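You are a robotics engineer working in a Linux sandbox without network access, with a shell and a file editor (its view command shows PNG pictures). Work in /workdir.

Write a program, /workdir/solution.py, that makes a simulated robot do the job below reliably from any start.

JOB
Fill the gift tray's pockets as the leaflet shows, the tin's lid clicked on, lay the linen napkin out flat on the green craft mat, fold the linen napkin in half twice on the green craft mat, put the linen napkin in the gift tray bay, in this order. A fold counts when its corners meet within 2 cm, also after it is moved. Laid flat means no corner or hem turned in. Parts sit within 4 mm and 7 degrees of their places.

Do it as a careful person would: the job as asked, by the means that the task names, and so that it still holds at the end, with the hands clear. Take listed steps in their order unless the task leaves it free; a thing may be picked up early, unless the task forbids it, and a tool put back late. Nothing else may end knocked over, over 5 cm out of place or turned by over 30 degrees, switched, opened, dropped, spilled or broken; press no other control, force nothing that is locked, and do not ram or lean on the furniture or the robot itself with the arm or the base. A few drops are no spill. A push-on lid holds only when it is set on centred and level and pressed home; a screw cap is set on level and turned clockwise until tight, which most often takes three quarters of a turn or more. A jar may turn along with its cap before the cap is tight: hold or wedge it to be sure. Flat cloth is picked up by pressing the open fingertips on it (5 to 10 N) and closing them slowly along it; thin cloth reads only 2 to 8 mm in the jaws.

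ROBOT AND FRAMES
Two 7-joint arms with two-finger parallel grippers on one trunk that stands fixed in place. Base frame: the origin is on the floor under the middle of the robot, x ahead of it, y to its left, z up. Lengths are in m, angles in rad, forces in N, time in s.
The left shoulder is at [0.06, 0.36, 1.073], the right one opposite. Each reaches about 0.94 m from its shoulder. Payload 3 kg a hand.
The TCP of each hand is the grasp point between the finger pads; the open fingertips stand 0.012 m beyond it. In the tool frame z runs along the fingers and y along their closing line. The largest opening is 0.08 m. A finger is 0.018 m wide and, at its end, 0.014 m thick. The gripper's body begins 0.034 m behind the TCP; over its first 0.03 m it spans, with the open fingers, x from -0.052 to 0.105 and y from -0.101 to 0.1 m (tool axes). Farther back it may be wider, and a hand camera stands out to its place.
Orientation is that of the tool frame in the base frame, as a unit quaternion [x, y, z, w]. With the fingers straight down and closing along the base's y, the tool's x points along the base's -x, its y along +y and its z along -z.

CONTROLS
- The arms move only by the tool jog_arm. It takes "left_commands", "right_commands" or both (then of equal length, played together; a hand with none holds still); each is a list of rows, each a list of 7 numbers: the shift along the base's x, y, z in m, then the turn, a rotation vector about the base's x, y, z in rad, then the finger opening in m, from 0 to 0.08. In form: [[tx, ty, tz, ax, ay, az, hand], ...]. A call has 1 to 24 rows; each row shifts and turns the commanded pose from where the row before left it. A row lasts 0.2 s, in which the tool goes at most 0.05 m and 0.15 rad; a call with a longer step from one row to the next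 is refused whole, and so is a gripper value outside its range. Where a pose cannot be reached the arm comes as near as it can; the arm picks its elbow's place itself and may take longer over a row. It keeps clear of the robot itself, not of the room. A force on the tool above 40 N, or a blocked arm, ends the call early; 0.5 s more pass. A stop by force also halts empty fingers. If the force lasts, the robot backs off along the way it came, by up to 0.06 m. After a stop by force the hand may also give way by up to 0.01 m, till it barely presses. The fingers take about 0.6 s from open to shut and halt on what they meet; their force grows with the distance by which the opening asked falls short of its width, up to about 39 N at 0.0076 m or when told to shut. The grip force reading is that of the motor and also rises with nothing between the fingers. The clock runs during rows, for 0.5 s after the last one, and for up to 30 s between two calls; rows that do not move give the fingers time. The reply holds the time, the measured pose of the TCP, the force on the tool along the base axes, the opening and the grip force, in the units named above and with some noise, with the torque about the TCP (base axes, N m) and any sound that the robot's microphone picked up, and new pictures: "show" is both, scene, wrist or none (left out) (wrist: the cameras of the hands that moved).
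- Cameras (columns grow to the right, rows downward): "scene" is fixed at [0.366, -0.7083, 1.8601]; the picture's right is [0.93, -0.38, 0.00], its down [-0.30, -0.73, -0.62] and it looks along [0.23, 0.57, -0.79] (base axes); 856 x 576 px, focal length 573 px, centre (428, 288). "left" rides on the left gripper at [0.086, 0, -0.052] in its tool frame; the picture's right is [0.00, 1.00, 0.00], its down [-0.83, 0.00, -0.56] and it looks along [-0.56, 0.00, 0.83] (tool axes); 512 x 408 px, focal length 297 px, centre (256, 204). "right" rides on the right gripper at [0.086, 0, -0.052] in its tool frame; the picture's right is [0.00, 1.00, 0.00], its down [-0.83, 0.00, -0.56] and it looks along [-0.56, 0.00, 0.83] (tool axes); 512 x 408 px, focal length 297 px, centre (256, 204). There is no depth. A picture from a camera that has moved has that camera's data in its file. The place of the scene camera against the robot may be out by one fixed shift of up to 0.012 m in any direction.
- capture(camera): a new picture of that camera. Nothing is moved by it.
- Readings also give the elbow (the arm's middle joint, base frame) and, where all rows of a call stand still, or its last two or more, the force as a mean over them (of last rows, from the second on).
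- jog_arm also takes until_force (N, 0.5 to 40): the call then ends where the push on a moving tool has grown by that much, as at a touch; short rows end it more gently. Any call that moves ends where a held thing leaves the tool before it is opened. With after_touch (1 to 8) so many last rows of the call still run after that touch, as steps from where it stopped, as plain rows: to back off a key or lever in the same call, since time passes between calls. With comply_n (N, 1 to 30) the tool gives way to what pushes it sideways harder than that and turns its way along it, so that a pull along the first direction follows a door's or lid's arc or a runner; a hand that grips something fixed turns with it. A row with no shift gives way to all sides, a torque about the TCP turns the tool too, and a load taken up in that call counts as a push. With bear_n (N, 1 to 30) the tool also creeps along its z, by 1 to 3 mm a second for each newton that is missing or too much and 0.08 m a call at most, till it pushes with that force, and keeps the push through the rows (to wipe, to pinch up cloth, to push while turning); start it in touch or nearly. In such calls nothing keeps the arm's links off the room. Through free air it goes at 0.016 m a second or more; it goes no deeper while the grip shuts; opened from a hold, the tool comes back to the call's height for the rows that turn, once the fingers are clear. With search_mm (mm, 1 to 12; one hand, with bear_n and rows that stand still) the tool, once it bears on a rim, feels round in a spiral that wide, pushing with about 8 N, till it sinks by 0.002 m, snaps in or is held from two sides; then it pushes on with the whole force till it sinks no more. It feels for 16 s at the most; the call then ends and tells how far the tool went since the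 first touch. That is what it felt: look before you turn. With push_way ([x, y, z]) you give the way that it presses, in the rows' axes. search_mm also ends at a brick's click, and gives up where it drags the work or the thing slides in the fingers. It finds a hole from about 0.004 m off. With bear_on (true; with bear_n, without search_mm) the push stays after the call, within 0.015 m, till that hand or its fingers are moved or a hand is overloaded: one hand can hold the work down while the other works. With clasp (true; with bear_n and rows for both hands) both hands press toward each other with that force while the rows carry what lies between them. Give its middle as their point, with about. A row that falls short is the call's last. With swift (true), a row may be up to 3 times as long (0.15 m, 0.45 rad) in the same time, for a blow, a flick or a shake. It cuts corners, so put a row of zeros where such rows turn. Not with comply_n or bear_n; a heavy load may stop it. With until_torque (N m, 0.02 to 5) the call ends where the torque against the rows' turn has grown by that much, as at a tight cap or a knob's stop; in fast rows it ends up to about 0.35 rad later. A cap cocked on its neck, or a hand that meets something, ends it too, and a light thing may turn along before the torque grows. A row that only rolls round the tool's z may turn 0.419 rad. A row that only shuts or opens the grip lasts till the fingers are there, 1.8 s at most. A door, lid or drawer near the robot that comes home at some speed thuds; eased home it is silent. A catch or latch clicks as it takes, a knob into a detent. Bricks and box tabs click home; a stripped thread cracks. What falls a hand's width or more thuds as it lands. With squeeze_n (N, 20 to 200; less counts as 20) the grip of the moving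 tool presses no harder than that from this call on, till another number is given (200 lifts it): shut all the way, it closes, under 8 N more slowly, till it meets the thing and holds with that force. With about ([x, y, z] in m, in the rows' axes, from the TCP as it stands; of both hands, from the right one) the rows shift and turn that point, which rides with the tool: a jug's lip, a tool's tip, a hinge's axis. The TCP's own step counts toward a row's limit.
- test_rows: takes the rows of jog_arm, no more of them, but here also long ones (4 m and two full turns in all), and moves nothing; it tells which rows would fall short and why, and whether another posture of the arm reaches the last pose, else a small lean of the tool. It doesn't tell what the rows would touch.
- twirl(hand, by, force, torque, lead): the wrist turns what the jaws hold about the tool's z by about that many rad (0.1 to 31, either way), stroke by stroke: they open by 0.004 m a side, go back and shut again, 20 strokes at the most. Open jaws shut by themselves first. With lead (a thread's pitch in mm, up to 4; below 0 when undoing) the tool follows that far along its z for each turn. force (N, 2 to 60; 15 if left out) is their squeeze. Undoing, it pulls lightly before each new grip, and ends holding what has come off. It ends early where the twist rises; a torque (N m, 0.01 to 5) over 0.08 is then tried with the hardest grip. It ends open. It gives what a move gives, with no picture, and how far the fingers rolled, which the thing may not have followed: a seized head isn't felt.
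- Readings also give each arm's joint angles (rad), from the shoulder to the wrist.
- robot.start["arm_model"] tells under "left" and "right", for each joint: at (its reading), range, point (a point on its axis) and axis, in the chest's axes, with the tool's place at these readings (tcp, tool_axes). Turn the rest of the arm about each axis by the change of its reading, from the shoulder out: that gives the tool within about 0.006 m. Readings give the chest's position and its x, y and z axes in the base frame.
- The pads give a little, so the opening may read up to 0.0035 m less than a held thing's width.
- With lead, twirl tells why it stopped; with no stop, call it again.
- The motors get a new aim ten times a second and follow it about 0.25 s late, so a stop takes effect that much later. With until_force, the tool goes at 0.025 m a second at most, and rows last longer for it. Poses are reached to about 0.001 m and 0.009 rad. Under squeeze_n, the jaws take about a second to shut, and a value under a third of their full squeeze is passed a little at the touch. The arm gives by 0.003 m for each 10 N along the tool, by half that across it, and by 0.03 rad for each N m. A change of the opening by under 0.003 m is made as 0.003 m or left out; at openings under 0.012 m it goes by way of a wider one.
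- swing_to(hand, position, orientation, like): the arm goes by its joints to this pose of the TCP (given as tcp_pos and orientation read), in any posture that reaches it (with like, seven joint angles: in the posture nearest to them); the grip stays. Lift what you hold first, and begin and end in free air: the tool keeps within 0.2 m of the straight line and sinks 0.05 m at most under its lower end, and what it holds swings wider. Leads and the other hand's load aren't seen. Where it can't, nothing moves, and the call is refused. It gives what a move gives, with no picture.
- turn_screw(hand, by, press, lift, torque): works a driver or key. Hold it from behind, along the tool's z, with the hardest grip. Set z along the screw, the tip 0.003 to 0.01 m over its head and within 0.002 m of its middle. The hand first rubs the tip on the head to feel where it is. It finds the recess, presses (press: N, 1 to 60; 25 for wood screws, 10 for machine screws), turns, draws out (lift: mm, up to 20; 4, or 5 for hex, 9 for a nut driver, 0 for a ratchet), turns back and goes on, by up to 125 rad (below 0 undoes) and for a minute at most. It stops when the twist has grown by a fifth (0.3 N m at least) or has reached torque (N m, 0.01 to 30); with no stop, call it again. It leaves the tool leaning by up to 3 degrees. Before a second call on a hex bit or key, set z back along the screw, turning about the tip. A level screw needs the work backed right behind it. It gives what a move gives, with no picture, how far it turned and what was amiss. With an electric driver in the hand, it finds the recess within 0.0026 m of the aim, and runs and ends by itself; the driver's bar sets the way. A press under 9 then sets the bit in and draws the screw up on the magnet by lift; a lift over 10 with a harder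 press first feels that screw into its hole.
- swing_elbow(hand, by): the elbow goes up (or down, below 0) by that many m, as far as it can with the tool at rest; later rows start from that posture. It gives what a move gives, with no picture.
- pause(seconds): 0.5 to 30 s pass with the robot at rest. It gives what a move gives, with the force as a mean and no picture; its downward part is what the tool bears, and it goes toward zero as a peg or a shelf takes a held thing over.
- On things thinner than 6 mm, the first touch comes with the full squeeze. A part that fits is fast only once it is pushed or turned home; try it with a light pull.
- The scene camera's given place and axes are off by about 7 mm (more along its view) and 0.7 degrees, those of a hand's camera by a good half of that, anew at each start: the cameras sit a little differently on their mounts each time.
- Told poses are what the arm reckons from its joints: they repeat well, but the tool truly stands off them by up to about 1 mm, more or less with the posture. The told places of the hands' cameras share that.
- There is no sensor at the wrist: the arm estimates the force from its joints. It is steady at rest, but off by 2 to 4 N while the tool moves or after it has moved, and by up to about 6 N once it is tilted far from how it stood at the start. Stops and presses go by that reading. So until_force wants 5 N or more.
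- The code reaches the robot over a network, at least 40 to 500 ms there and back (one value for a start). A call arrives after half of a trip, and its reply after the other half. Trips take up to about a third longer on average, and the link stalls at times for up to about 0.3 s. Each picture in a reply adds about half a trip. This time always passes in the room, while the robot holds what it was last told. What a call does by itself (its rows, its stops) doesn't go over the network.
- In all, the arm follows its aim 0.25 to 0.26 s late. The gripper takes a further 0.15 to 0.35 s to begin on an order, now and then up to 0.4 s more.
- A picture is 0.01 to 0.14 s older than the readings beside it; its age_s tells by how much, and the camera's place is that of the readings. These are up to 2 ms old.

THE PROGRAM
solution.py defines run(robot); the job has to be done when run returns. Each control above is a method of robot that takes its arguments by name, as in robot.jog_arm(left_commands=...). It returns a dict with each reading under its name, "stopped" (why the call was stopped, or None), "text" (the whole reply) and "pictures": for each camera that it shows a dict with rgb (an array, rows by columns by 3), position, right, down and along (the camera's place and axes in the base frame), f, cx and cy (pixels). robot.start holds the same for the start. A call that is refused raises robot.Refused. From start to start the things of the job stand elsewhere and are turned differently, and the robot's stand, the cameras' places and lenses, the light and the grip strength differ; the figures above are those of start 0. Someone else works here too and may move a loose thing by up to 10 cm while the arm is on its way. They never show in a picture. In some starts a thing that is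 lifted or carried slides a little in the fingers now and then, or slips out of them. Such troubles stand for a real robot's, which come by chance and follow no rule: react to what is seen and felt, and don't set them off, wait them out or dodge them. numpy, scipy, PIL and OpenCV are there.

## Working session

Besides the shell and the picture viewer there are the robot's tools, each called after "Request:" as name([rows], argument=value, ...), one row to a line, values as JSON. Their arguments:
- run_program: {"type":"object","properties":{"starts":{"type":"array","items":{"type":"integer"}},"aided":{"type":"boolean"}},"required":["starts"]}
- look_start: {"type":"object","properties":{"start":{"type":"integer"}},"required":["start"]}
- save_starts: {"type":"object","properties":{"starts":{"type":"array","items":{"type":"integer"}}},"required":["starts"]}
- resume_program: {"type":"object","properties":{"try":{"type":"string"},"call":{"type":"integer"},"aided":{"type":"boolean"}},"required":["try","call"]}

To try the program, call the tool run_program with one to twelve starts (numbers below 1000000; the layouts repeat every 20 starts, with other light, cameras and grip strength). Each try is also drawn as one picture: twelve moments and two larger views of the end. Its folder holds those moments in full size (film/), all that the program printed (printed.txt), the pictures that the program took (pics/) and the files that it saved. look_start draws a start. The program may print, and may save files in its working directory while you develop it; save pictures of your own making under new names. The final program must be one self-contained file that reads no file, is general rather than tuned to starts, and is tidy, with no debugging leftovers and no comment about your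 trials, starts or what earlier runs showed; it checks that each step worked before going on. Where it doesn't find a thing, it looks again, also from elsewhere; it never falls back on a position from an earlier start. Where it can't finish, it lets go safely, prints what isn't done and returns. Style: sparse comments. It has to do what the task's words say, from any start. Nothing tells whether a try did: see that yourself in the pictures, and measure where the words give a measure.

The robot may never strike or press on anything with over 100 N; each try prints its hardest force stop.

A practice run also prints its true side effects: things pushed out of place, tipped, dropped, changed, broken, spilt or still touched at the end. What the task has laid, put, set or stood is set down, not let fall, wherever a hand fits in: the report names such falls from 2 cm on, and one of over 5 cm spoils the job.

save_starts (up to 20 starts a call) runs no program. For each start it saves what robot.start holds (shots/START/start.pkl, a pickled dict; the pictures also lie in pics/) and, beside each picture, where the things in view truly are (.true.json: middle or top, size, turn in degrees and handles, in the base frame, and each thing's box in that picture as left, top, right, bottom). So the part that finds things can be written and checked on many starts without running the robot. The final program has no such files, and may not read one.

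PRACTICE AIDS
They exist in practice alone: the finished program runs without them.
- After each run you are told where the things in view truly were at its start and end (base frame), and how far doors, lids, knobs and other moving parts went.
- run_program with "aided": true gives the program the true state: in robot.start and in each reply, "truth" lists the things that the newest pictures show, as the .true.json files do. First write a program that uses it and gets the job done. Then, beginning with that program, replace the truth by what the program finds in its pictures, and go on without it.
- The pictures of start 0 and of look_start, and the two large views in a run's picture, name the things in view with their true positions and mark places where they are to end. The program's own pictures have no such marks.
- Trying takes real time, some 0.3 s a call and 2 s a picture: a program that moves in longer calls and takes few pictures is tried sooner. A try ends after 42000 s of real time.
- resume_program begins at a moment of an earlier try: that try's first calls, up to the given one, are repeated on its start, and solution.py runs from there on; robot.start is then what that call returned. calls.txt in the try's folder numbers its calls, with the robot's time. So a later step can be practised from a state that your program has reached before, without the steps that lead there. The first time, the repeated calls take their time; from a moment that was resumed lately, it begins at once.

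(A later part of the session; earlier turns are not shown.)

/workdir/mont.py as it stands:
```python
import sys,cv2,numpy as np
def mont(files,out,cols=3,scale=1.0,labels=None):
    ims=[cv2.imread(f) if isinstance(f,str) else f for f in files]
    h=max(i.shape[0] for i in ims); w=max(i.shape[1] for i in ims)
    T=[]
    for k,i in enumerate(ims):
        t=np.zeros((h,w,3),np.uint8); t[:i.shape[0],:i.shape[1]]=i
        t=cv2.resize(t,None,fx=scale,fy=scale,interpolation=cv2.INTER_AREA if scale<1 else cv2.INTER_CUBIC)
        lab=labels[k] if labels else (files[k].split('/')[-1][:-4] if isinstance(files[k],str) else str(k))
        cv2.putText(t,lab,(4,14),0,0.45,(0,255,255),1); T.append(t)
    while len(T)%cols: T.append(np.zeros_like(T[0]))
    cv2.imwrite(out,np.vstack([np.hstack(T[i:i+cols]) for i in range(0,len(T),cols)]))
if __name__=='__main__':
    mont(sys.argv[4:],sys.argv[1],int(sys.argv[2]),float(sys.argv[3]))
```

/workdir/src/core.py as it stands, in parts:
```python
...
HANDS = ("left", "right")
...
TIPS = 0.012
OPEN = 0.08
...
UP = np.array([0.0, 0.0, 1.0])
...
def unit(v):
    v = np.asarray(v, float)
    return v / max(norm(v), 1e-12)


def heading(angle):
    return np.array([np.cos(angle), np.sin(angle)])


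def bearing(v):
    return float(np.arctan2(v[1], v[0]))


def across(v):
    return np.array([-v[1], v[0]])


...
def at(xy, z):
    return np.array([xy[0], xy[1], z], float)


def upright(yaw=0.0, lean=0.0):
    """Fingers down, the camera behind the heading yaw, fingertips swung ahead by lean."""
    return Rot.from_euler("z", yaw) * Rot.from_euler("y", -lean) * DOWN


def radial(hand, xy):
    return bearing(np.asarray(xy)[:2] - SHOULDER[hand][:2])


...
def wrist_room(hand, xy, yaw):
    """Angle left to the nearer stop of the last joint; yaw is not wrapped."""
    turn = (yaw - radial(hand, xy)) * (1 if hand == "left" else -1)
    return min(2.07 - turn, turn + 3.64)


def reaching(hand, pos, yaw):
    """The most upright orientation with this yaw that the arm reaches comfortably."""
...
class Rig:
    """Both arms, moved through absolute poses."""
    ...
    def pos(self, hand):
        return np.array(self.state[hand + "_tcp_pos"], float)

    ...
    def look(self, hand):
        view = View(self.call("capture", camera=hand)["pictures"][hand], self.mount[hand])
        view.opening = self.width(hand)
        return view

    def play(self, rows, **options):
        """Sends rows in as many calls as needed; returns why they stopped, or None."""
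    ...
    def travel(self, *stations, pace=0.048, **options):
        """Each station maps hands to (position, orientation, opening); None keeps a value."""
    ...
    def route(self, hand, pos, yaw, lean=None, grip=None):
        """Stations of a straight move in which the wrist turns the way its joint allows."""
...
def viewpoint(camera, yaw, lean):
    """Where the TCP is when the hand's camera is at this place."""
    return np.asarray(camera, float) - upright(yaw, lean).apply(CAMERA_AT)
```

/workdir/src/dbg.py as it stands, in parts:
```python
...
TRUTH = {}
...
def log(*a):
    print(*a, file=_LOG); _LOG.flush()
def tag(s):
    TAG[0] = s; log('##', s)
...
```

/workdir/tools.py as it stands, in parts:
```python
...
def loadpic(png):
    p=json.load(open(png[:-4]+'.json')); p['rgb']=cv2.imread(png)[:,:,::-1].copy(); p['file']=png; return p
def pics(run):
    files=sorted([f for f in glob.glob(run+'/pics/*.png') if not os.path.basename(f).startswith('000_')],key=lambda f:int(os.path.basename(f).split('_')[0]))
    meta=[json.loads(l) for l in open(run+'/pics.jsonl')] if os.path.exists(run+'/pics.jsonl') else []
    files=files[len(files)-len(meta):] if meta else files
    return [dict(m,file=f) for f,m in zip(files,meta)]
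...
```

```bash
cd /workdir; cat runs/007_start6/log.txt | cut -c1-420
```

```text
1 t87.3 w5 jog  R [0.5503, 0.0004, 0.9002] F[0.3, 2.0, 2.2] g0.0449 0.0N q[-1.37, -1.21, 1.71, 1.89, 1.25, 1.33, -0.58]
2 t89.1 w9 jog  L [0.5501, 0.4209, 0.9004] F[0.6, 0.1, 0.3] g0.0796 0.0N q[-2.35, -0.2, 2.25, 2.41, 0.28, 0.62, -0.33]
0.2 left hand would fall short: row 2 (row 2: the arm would meet the other arm; short by 0.056 m and 0.0 rad; another posture of the arm reaches the last pose)
0.27 every row is in reach
0.23500000000000001 left hand would fall short: row 2 (row 2: the arm would meet the other arm; short by 0.013 m and 0.0 rad; another posture of the arm reaches the last pose)
0.2525 every row is in reach
0.24375000000000002 left hand would fall short: row 2 (row 2: the arm would meet the other arm; short by 0.018 m and 0.0 rad; another posture of the arm reaches the last pose)
0.248125 every row is in reach
0 0 0 0.248 left hand would fall short: row 2 (row 2: the arm would meet the other arm; short by 0.018 m and 0.0 rad; another posture of the arm reaches the last pose)
0 0 10 0.182 left hand would fall short: row 2 (row 2: the arm would meet the other arm; short by 0.016 m and 0.0 rad; another posture of the arm reaches the last pose)
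20 20 0 0.248 left hand would fall short: row 2 (row 2: the arm would meet the other arm; short by 0.018 m and 0.0 rad; another posture of the arm reaches the last pose)
-20 -20 0 0.248 left hand would fall short: row 2 (row 2: the arm would meet the other arm; short by 0.018 m and 0.0 rad; another posture of the arm reaches the last pose)
35 35 0 0.248 left hand would fall short: row 2 (row 2: the arm would meet the other arm; short by 0.018 m and 0.0 rad; another posture of the arm reaches the last pose)
-30 30 0 0.248 left hand would fall short: row 2 (row 2: the arm would meet the other arm; short by 0.016 m and 0.0 rad; another posture of the arm reaches the last pose)
-45 45 0 0.248 left hand would fall short: row 2 (row 2: the arm would meet the other arm; short by 0.016 m and 0.0 rad; another posture of the arm reaches the last pose)
-90 90 0 0.248 left hand would fall short: row 2 (row 2: the arm would meet the other arm; short by 0.015 m and 0.0 rad; another posture of the arm reaches the last pose)
-90 90 15 0.165 left hand would fall short: row 2 (row 2: the arm would meet the other arm; short by 0.004 m and 0.0 rad; another posture of the arm reaches the last pose)
-90 90 30 0.069 left hand would fall short: row 2 (row 2: the arm would meet the other arm; short by 0.006 m and 0.0 rad; another posture of the arm reaches the last pose)
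90 -90 0 0.253 left hand would fall short: row 2 (row 2: the arm would meet the other arm; short by 0.015 m and 0.0 rad; another posture of the arm reaches the last pose)
90 -90 15 0.165 left hand would fall short: row 2 (row 2: the arm would meet the other arm; short by 0.006 m and 0.0 rad; another posture of the arm reaches the last pose)
90 -90 30 0.069 left hand would fall short: row 2 (row 2: the arm would meet the other arm; short by 0.007 m and 0.0 rad; another posture of the arm reaches the last pose)
90 90 0 0.248 left hand would fall short: row 2 (row 2: the arm would meet the other arm; short by 0.016 m and 0.0 rad; another posture of the arm reaches the last pose)
90 90 20 0.134 left hand would fall short: row 2 (row 2: the arm would meet the other arm; short by 0.006 m and 0.0 rad; another posture of the arm reaches the last pose)
0 90 0 0.248 left hand would fall short: row 2 (row 2: the arm would meet the other arm; short by 0.015 m and 0.0 rad; another posture of the arm reaches the last pose)
```

```bash
cd /workdir; cat > src/xc.py <<'E'

MAT = 0.742
SIDE = 0.335
deg = np.radians
def overview(rig, xy, h=0.42, hand='left'):
    xy = np.asarray(xy, float)
    yaw = np.clip(radial(hand, xy), -0.5, 0.5) if hand == 'left' else radial(hand, xy)
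    lean = deg(-20); cam = at(xy - heading(yaw) * h * 0.17, MAT + h)
    rig.travel(*rig.route(hand, viewpoint(cam, yaw, lean), yaw, lean, OPEN)); return rig.look(hand)
def outline():
    return np.array(TRUTH['linen napkin']['corners'])[:, :2]
def near_yaw(hand, xy, yaw, period=np.pi):
    return min([yaw + k * period for k in range(-4, 5)], key=lambda y: abs(y - radial(hand, xy)) + 10 * (wrist_room(hand, xy, y) < 0.3))
def pinch(rig, spots, g=0.04, slide=None, press=0.0, floor=MAT, above=0.05):
    """spots: hand -> (xy, yaw)"""
    z = floor + TIPS
    for h, (xy, yaw) in spots.items():
        rig.travel(*rig.route(h, at(xy, z + above), yaw, None, g))
    rig.travel({h: (at(xy, z + 0.012),) for h, (xy, yaw) in spots.items()}, {**{h: (at(xy, z - press),) for h, (xy, yaw) in spots.items()}, 'pace': 0.007})
    ops = list(np.arange(g - 0.006, 0.012, -0.006)) + [0, 0]
    rows = {h: [np.r_[(slide[h] if slide else np.zeros(2)) / len(ops), 0, 0, 0, 0.0 if slide else 0.02 * (-1) ** i, o] for i, o in enumerate(ops)] for h in spots}
    for h in spots: rig.grip[h] = 0.0
    rig.play(rows)
def edge_spots(a, b, centre, inset=0.021, depth=0.008):
    e = unit(b - a); n = across(e) * np.sign(across(e) @ (centre - a))
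    pa, pb = a + e * inset + n * depth, b - e * inset + n * depth
    return {'right': (pa, near_yaw('right', pa, bearing(n))), 'left': (pb, near_yaw('left', pb, bearing(n)))}, {'right': e * 0.018, 'left': -e * 0.018}
def bar(mid, z, width, yaw, lean=None):
    out = {}
    for h, s in (('left', 1), ('right', -1)):
        p = at(np.asarray(mid) + s * across(heading(yaw)) * width / 2, z)
        out[h] = (p, reaching(h, p, yaw) if lean is None else upright(yaw, lean))
    return out
def spread(rig, mid, width, yaw, z, g=0.05, lean=None):
    rig.travel({**bar(mid, z, width, yaw, lean), 'pace': 0.01})
    end = bar(mid, z, width + g - 0.01, yaw, lean)
    rig.travel({h: (*end[h], g) for h in HANDS} | {'rows': 4})
    rig.travel({h: (end[h][0] + UP * 0.06,) for h in HANDS})
def relay(rig, a, b, centre, x0, x1, y, width):
    spots, slide = edge_spots(a, b, centre)
    pinch(rig, spots, slide=slide)
    d = np.sign(x1 - x0); z = MAT + TIPS
    mid = (rig.pos('left') + rig.pos('right'))[:2] / 2
    rig.travel({h: (rig.pos(h) + UP * 0.05,) for h in HANDS}, bar((mid + [x0, y]) / 2, z + 0.30, width, 0), bar([x0, y], z + 0.36, width, 0), {'rows': 3})
    rig.look('left'); rig.look('right')
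    rig.travel(bar([x0 + d * 0.02, y], z + 0.32, width, 0), bar([x0 + d * 0.08, y], z + 0.27, width, 0), bar([x1 - d * 0.04, y], z + 0.03, width, 0), bar([x1, y], z + 0.01, width, 0), pace=0.035)
    spread(rig, [x1, y], width, 0, z + 0.001)
def edge(d):
    c = outline(); o = np.argsort(c @ d)[2:]; a, b = sorted(c[o].tolist(), key=lambda p: p[1])
    return np.array(a), np.array(b), c.mean(0)
def survey(rig, name):
    tag(name); rig.travel(*rig.route('right', [0.40, -0.15, 0.95], 0.3)); overview(rig, outline().mean(0)); log('outline', outline().tolist())
E
cat > src/x6.py <<'E'
def run(robot):
    rig = Rig(robot)
    try:
        rig.look('left')
        tag('r1'); relay(rig, *edge(np.array([1, 0])), 0.31, 0.69, 0.25, 0.25); survey(rig, 'o1')
        tag('r2'); relay(rig, *edge(np.array([-1, 0])), 0.72, 0.345, 0.25, 0.25); survey(rig, 'o2')
    except Exception: log(traceback.format_exc()); print(traceback.format_exc()[-300:])
E
cat src/core.py src/dbg.py src/xc.py src/x6.py > solution.py
cat > lg.sh <<'E'
#!/bin/bash
sed -E 's/ q\[[^]]*\]//g; s/\{.seconds.: 0.5\}//; s/stops so far: [0-9]+, the hardest at [0-9]+ N//; s/hand out of reach, approached as far as the arm can/OOR/; s/ w[0-9]+ jog//' "$@" | cut -c1-${W:-200}
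E
chmod +x lg.sh
```

```text
(no output)
```

Request:
resume_program(try="005_start6", call=34, aided=true)

```text
start 6: the program ran to its end; ended at 137 s after 30 calls; force stops 2, the hardest at 40 N; side effects: none; picture: runs/008_start6/film.png
truly, at the start (base frame, m): votive cup middle [0.606, -0.3, 0.757], turned 101.0 degrees; candle tin middle [0.448, -0.435, 0.76], turned -23.0 degrees; sealed scent vial middle [0.37, -0.523, 0.771], turned -58.0 degrees; matchbox middle [0.588, -0.438, 0.758], turned 23.0 degrees; votive candle middle [0.346, -0.327, 0.765], turned 159.0 degrees; tin lid middle [0.326, -0.438, 0.746], turned -118.0 degrees; linen napkin middle [0.626, -0.064, 0.762], its own corners [[0.582, -0.162, 0.745], [0.69, -0.106, 0.741], [0.689, -0.085, 0.75], [0.529, 0.001, 0.756]], 22% lying open; green craft mat top [0.535, 0.35, 0.742], turned -90.0 degrees; gift tray bay top [0.415, -0.093, 0.745], turned -90.0 degrees; wooden gift tray middle [0.415, -0.13, 0.754], turned -90.0 degrees; gift set leaflet middle [0.776, -0.31, 0.883], turned -90.0 degrees; blue flower glass middle [0.515, -0.625, 0.77], turned -90.0 degrees; blue flower glass middle [0.605, -0.625, 0.77], turned -90.0 degrees
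truly, at the end (base frame, m): votive cup middle [0.606, -0.3, 0.757], turned 101.0 degrees; candle tin middle [0.448, -0.435, 0.76], turned -23.0 degrees; sealed scent vial middle [0.37, -0.523, 0.771], turned -58.0 degrees; matchbox middle [0.588, -0.438, 0.758], turned 23.0 degrees; votive candle middle [0.346, -0.327, 0.765], turned 159.0 degrees; tin lid middle [0.326, -0.438, 0.746], turned -118.0 degrees; linen napkin middle [0.454, 0.256, 0.746], its own corners [[0.345, 0.104, 0.766], [0.363, 0.362, 0.758], [0.6, 0.303, 0.744], [0.592, 0.096, 0.747]], 67% lying open; green craft mat top [0.535, 0.35, 0.742], turned -90.0 degrees; gift tray bay top [0.415, -0.093, 0.745], turned -90.0 degrees; wooden gift tray middle [0.415, -0.13, 0.754], turned -90.0 degrees; gift set leaflet middle [0.776, -0.31, 0.883], turned -90.0 degrees
```

```bash
cd /workdir; ./lg.sh runs/008_start6/log.txt;  python3 tools.py '008_*' all 4 0.9
```

```text
1 pic left [[0.356, 0.067, 0.755], [0.367, 0.329, 0.77], [0.626, 0.283, 0.743], [0.615, 0.079, 0.747]] 0.64 0.77
## r1
2 t88.0  R [0.6074, 0.1005, 0.804] F[2.0, 1.2, 2.2] g0.0398 0.0N
3 t89.6  L [0.5121, 0.2543, 1.0704] F[1.3, 0.2, 0.3] g0.0396 0.0N left OOR: row 2 (row 2: the arm would meet the other arm; short by 0.037 m and 0.052 rad)
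FELL SHORT left [0.6125 0.3262 0.804 ]
4 t90.6  L [0.5262, 0.2649, 1.0274] F[0.8, -0.8, 0.3] g0.0396 0.1N R [0.6083, 0.1002, 0.7928] F[0.8, 0.7, 2.0] g0.0398 0.0N left OOR: row 2 (row 2: the arm would meet the other arm; short by 0.047 m a
FELL SHORT left [0.6125 0.3262 0.754 ]
5 t93.0  L [0.5258, 0.2499, 1.0269] F[-0.3, 0.2, -1.7] g0.0 21.5N R [0.6083, 0.1182, 0.7931] F[1.6, 0.2, 1.9] g0.0 21.1N
6 t95.4  L [0.5189, 0.2593, 1.0747] F[-0.2, -0.4, 0.9] g0.0 20.8N R [0.5794, 0.1149, 0.8792] F[1.2, 0.4, 2.3] g0.0 21.2N left OOR: row 3 (row 3: the arm would meet the other arm; short by 0.012 m and 
FELL SHORT left [0.31  0.375 1.114]
7 pic left [[0.356, 0.067, 0.755], [0.367, 0.329, 0.77], [0.626, 0.283, 0.743], [0.615, 0.079, 0.747]] 0.64 0.77
8 pic right [[0.356, 0.067, 0.755], [0.367, 0.329, 0.77], [0.626, 0.283, 0.743], [0.615, 0.079, 0.747]] 0.64 0.77
9 t102.0  L [0.6499, 0.3753, 0.7835] F[0.3, -0.6, -1.2] g0.0 21.1N R [0.6498, 0.1252, 0.7837] F[2.6, 1.5, 2.6] g0.0 20.8N
10 t103.2  L [0.69, 0.375, 0.7635] F[-0.8, -1.4, -0.8] g0.0 20.8N R [0.6899, 0.1253, 0.7642] F[0.0, 1.2, 1.1] g0.0 20.5N
11 t104.0  L [0.6905, 0.375, 0.7552] F[0.7, -0.1, -0.6] g0.0 21.0N R [0.6893, 0.1251, 0.7563] F[-0.9, 0.9, 5.2] g0.0 21.4N
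12 t105.5  L [0.6898, 0.3959, 0.755] F[0.3, -0.7, -1.0] g0.0504 0.0N R [0.6894, 0.1067, 0.7569] F[1.0, 3.0, 6.2] g0.0492 0.2N
13 t107.2  L [0.69, 0.3954, 0.8141] F[0.0, 0.4, -0.4] g0.0504 0.0N R [0.6909, 0.1048, 0.8149] F[0.2, 1.0, 2.0] g0.0499 0.1N
## o1
14 t110.0  R [0.4009, -0.15, 0.9501] F[1.4, 0.9, 1.1] g0.0499 0.0N
15 t112.4  L [0.4791, 0.2165, 1.084] F[0.5, -0.6, -0.7] g0.08 0.1N
16 pic left [[0.356, 0.067, 0.755], [0.367, 0.329, 0.77], [0.626, 0.283, 0.743], [0.615, 0.079, 0.747]] 0.64 0.77
outline [[0.621, 0.347], [0.356, 0.359], [0.356, 0.067], [0.615, 0.079]]
## r2
17 t114.5  R [0.3648, 0.0877, 0.8042] F[0.9, 0.3, 2.8] g0.0398 0.1N
18 t116.6  L [0.3641, 0.3393, 0.8042] F[1.1, 0.0, -0.4] g0.04 0.1N
19 t118.1  L [0.3653, 0.3379, 0.758] F[-0.2, 0.1, 0.8] g0.0398 0.0N R [0.3652, 0.0891, 0.7574] F[0.3, -0.7, 2.3] g0.0398 0.1N  stopped in row 3 (left hand): the force on the tool passed its limit at 4
20 t120.5  L [0.3654, 0.3207, 0.7579] F[0.2, 0.9, 0.1] g0.0035 8.7N R [0.3654, 0.1069, 0.7575] F[1.6, -0.8, 4.2] g0.0016 27.6N 
21 t124.3  L [0.7197, 0.3754, 1.1145] F[-0.7, 0.0, -0.8] g0.0035 9.0N R [0.7201, 0.1242, 1.114] F[-1.3, 0.9, 1.8] g0.0016 26.7N 
22 pic left [[0.707, 0.122, 1.121], [0.734, 0.375, 1.117], [0.763, 0.291, 0.904], [0.752, 0.103, 0.884]] 0.17 1.135
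23 pic right [[0.707, 0.122, 1.121], [0.734, 0.375, 1.117], [0.794, 0.284, 0.907], [0.794, 0.106, 0.889]] 0.2 1.135
24 t128.9  L [0.3437, 0.3757, 0.7644] F[1.7, -0.9, -0.5] g0.0035 8.9N R [0.3449, 0.1253, 0.764] F[1.1, 1.7, 2.0] g0.0016 26.8N 
25 t130.0  L [0.3448, 0.375, 0.7576] F[0.1, -1.0, 2.0] g0.0035 9.0N R [0.3447, 0.1257, 0.7568] F[1.2, 1.5, 2.7] g0.0016 26.6N  stopped in row 1 (left hand): the force on the tool passed its limit at 4
26 t131.4  L [0.3444, 0.3919, 0.7572] F[-1.2, -12.0, 12.0] g0.0476 0.0N R [0.3448, 0.1043, 0.7562] F[0.5, 1.0, 7.0] g0.0499 0.1N 
27 t132.4  L [0.3442, 0.3955, 0.8141] F[0.6, -0.2, -0.6] g0.0497 0.2N R [0.344, 0.104, 0.8144] F[1.7, 1.9, 1.2] g0.0499 0.2N 
## o2
28 t134.9  R [0.4003, -0.1505, 0.9501] F[-0.3, 1.5, 2.0] g0.0499 0.0N 
29 t136.9  L [0.4585, 0.2437, 1.0826] F[-0.2, -0.8, 0.4] g0.0798 0.1N 
30 pic left [[0.345, 0.104, 0.766], [0.363, 0.362, 0.758], [0.6, 0.303, 0.744], [0.592, 0.096, 0.747]] 0.67 0.771
outline [[0.614, 0.363], [0.338, 0.384], [0.324, 0.121], [0.592, 0.096]]
```

View /workdir/v/a.png

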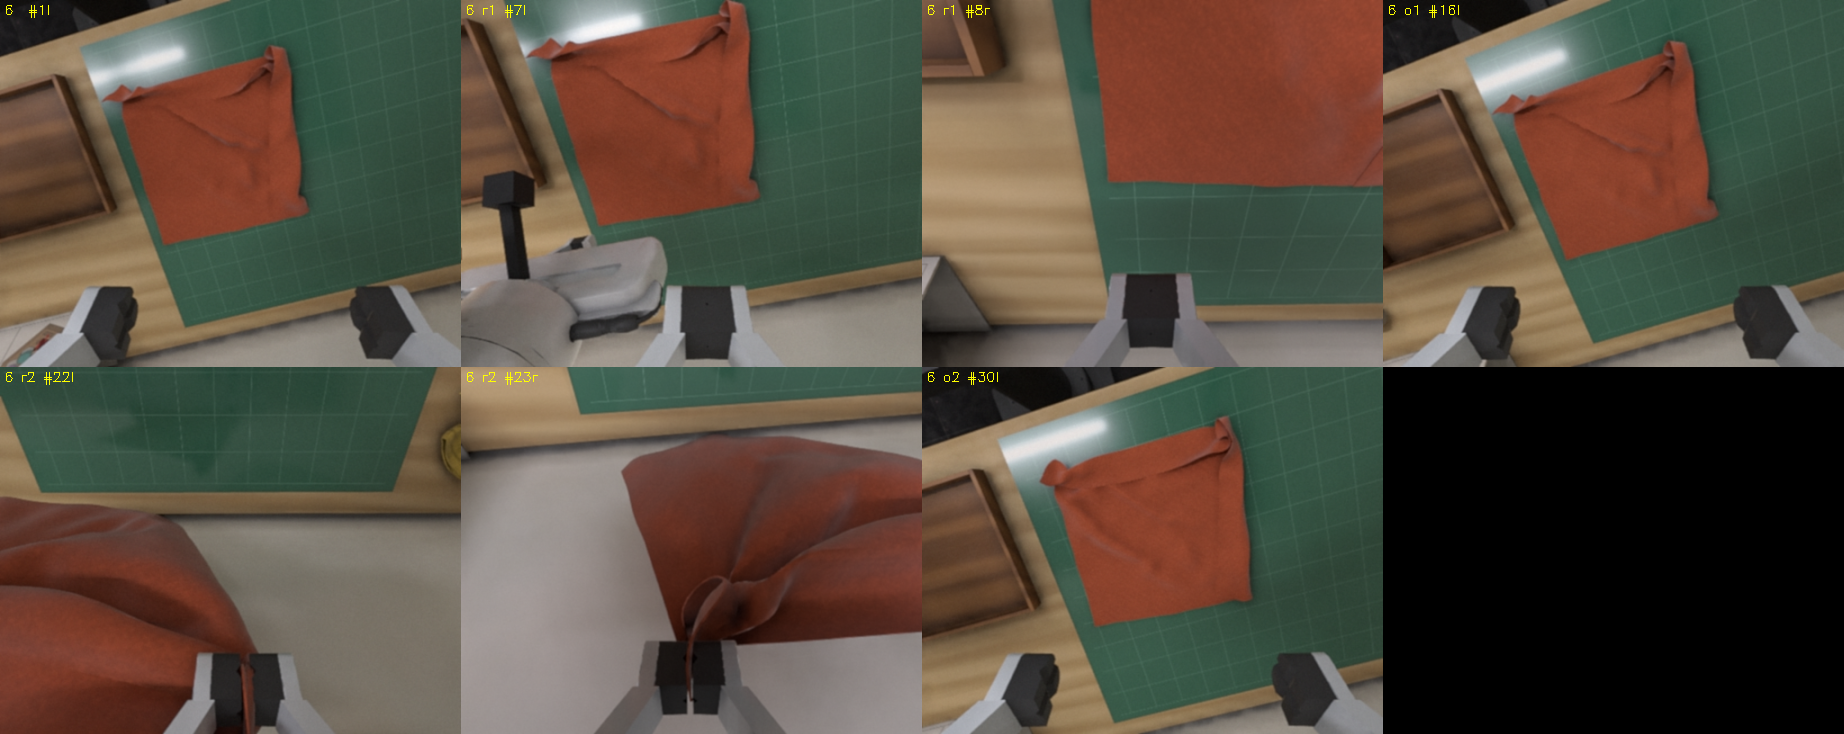

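```bash
cd /workdir; cat > t_col.py <<'E'
from tools import *
def tint(rgb):
    f=np.log(cv2.GaussianBlur(rgb.astype(np.float32),(0,0),0.8)+4); return f[...,0]-f[...,1], f[...,1]-f[...,2], f.mean(-1)
rows=[]
for r in sorted(glob.glob('runs/005_*')):
    P=pics(r)
    for p in P:
        if p['tag'] in ('flat',) or (p['tag']=='S2' and p['state']['right_grip_width']>0.07):
            im=loadpic(p['file'])['rgb']; a,b,l=tint(im)
            m=np.zeros(a.shape,np.uint8); cv2.fillPoly(m,[np.array([[40,350],[62,322],[66,345],[30,385]]),np.array([[472,350],[450,322],[446,345],[482,385]])],1)
            w=np.median(a[m>0]),np.median(b[m>0])
            a-=w[0]; b-=w[1]
            red=a>0.5; gr=a<-0.25
            print(r[-7:],p['cam'][0],'white %.2f %.2f'%w,'nap a',np.percentile(a[red],[10,50,90]).round(2),'b',np.percentile(b[red],[10,50,90]).round(2),'mat',np.median(a[gr]).round(2),np.median(b[gr]).round(2))
            s=a-1.0*b
            vis=np.stack([(s>0.08)&(a>0.2),(a>0.5),(a<-0.15)],-1).astype(np.uint8)*255
            im=im.copy(); im[m>0]=(0,0,255)
            rows.append(np.vstack([im[::2,::2,::-1],vis[::2,::2]]))
cv2.imwrite('v/a.png',np.vstack([np.hstack(rows[i:i+8]) for i in (0,8,16)]))
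E
python3 t_col.py
```

```text
_start1 r white -0.03 0.04 nap a [0.59 0.7  0.75] b [0.25 0.36 0.44] mat -0.39 0.18
_start1 l white 0.05 0.14 nap a [0.56 0.65 0.67] b [0.16 0.26 0.29] mat -0.42 0.1
start11 r white 0.08 0.09 nap a [0.57 0.69 0.75] b [0.18 0.31 0.39] mat -0.36 0.16
start11 l white 0.01 -0.00 nap a [0.63 0.73 0.76] b [0.28 0.39 0.42] mat -0.36 0.22
start12 r white -0.03 0.27 nap a [0.57 0.8  0.87] b [0.06 0.24 0.36] mat -0.31 0.04
start12 l white 0.00 0.05 nap a [0.62 0.73 0.75] b [0.29 0.41 0.45] mat -0.38 0.23
start14 r white 0.04 0.06 nap a [0.59 0.7  0.76] b [0.23 0.36 0.44] mat -0.38 0.18
start14 l white 0.03 0.03 nap a [0.66 0.73 0.75] b [0.32 0.41 0.44] mat -0.39 0.23
start16 r white -0.03 0.00 nap a [0.59 0.7  0.77] b [0.21 0.34 0.39] mat -0.36 0.17
start16 l white 0.00 0.20 nap a [0.57 0.68 0.71] b [0.03 0.14 0.18] mat -0.4 -0.02
start19 r white 0.04 0.00 nap a [0.54 0.63 0.69] b [0.2  0.28 0.36] mat -0.38 0.17
start19 l white 0.05 0.01 nap a [0.58 0.71 0.77] b [0.23 0.37 0.42] mat -0.37 0.2
_start2 r white -0.02 0.01 nap a [0.61 0.71 0.78] b [0.25 0.37 0.46] mat -0.4 0.17
_start2 l white 0.03 0.10 nap a [0.57 0.66 0.68] b [0.18 0.28 0.3 ] mat -0.44 0.1
_start4 r white 0.05 0.04 nap a [0.57 0.67 0.74] b [0.23 0.34 0.43] mat -0.37 0.19
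_start4 l white 0.06 0.03 nap a [0.6  0.7  0.74] b [0.27 0.38 0.42] mat -0.39 0.22
_start5 r white 0.06 0.04 nap a [0.57 0.69 0.72] b [0.22 0.35 0.41] mat -0.39 0.18
_start5 l white 0.01 -0.01 nap a [0.62 0.72 0.74] b [0.28 0.38 0.41] mat -0.36 0.22
_start6 r white 0.02 -0.02 nap a [0.58 0.68 0.73] b [0.21 0.33 0.39] mat -0.39 0.17
_start6 l white 0.05 0.04 nap a [0.64 0.68 0.69] b [0.29 0.33 0.35] mat -0.45 0.17
_start7 r white 0.06 0.09 nap a [0.6  0.7  0.73] b [0.26 0.38 0.43] mat -0.39 0.18
_start7 l white -0.01 0.02 nap a [0.57 0.7  0.73] b [0.25 0.37 0.41] mat -0.38 0.22
_start9 r white 0.04 0.08 nap a [0.6  0.7  0.75] b [0.25 0.37 0.45] mat -0.37 0.18
_start9 l white 0.04 0.05 nap a [0.54 0.67 0.72] b [0.18 0.33 0.38] mat -0.41 0.17
```

View /workdir/v/a.png

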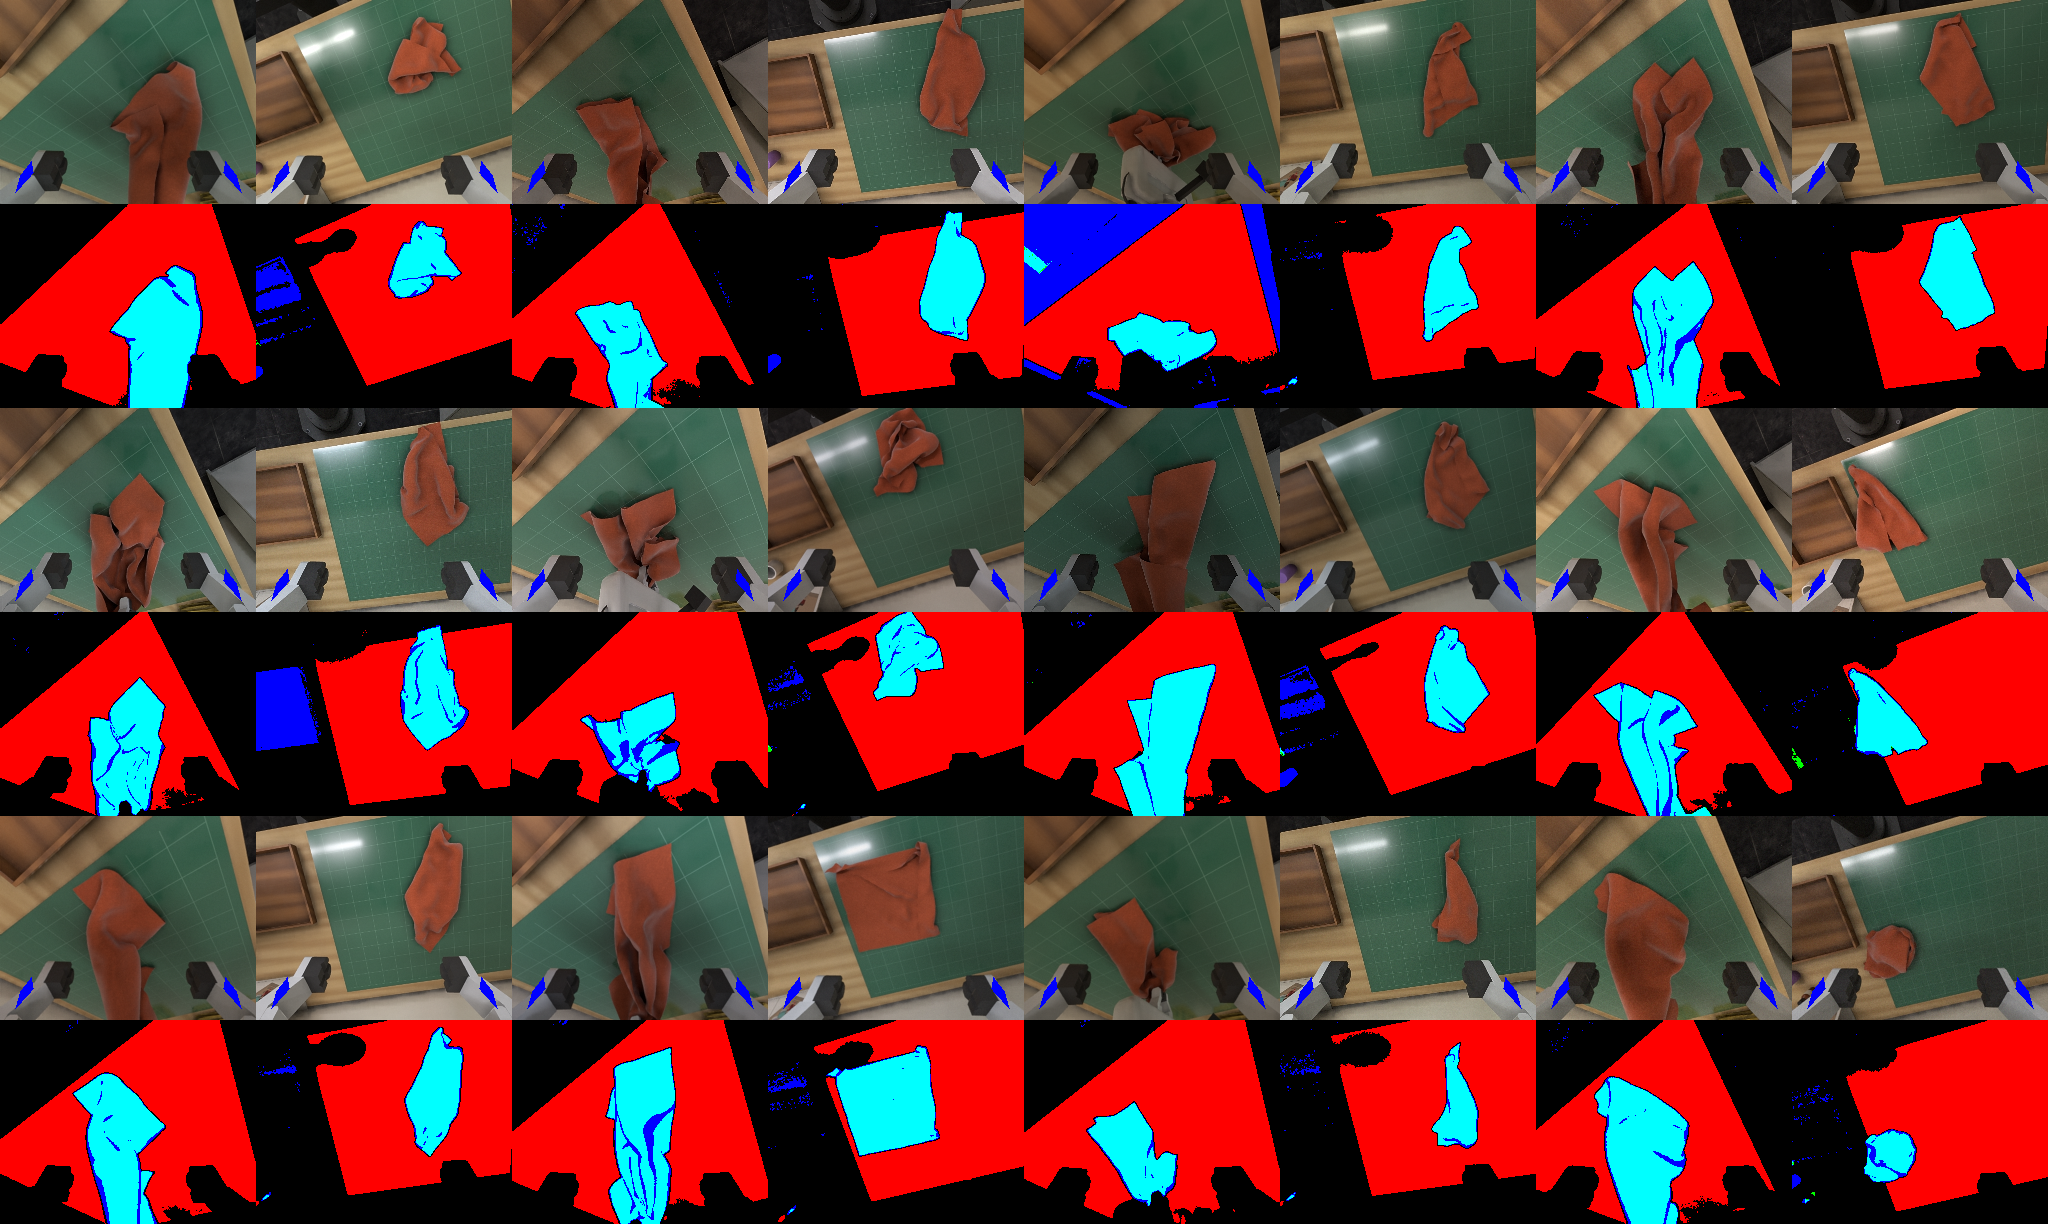

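```bash
cd /workdir; grep -h "^h " runs/005_start{5,12,7,6,1,2,19,9,14,4,11,16}/log.txt | tr '\n' ' '; python3 mont.py v/a.png 4 0.9 shots/{1,2,5,10}/pics/000_left.png runs/004_start{0,13,3,8}/pics/00[23]_*.png 2>&1 | tail -1; ls runs/004_start0/pics | head -12
```

```text
h 0.3499 iC 1 h 0.18030000000000013 iC 2 h 0.2479 iC 1 h 0.2963000000000001 iC 0 h 0.44110000000000005 iC 1 h 0.3367 iC 1 h 0.22150000000000003 iC 0 h 0.35320000000000007 iC 1 h 0.3398 iC 1 h 0.31720000000000015 iC 1 h 0.36040000000000005 iC 1 h 0.2876000000000001 iC 0 000_left.json
000_left.png
000_right.json
000_right.png
000_scene.json
000_scene.png
002_right.json
002_right.png
003_left.json
003_left.png
006_right.json
006_right.png
```

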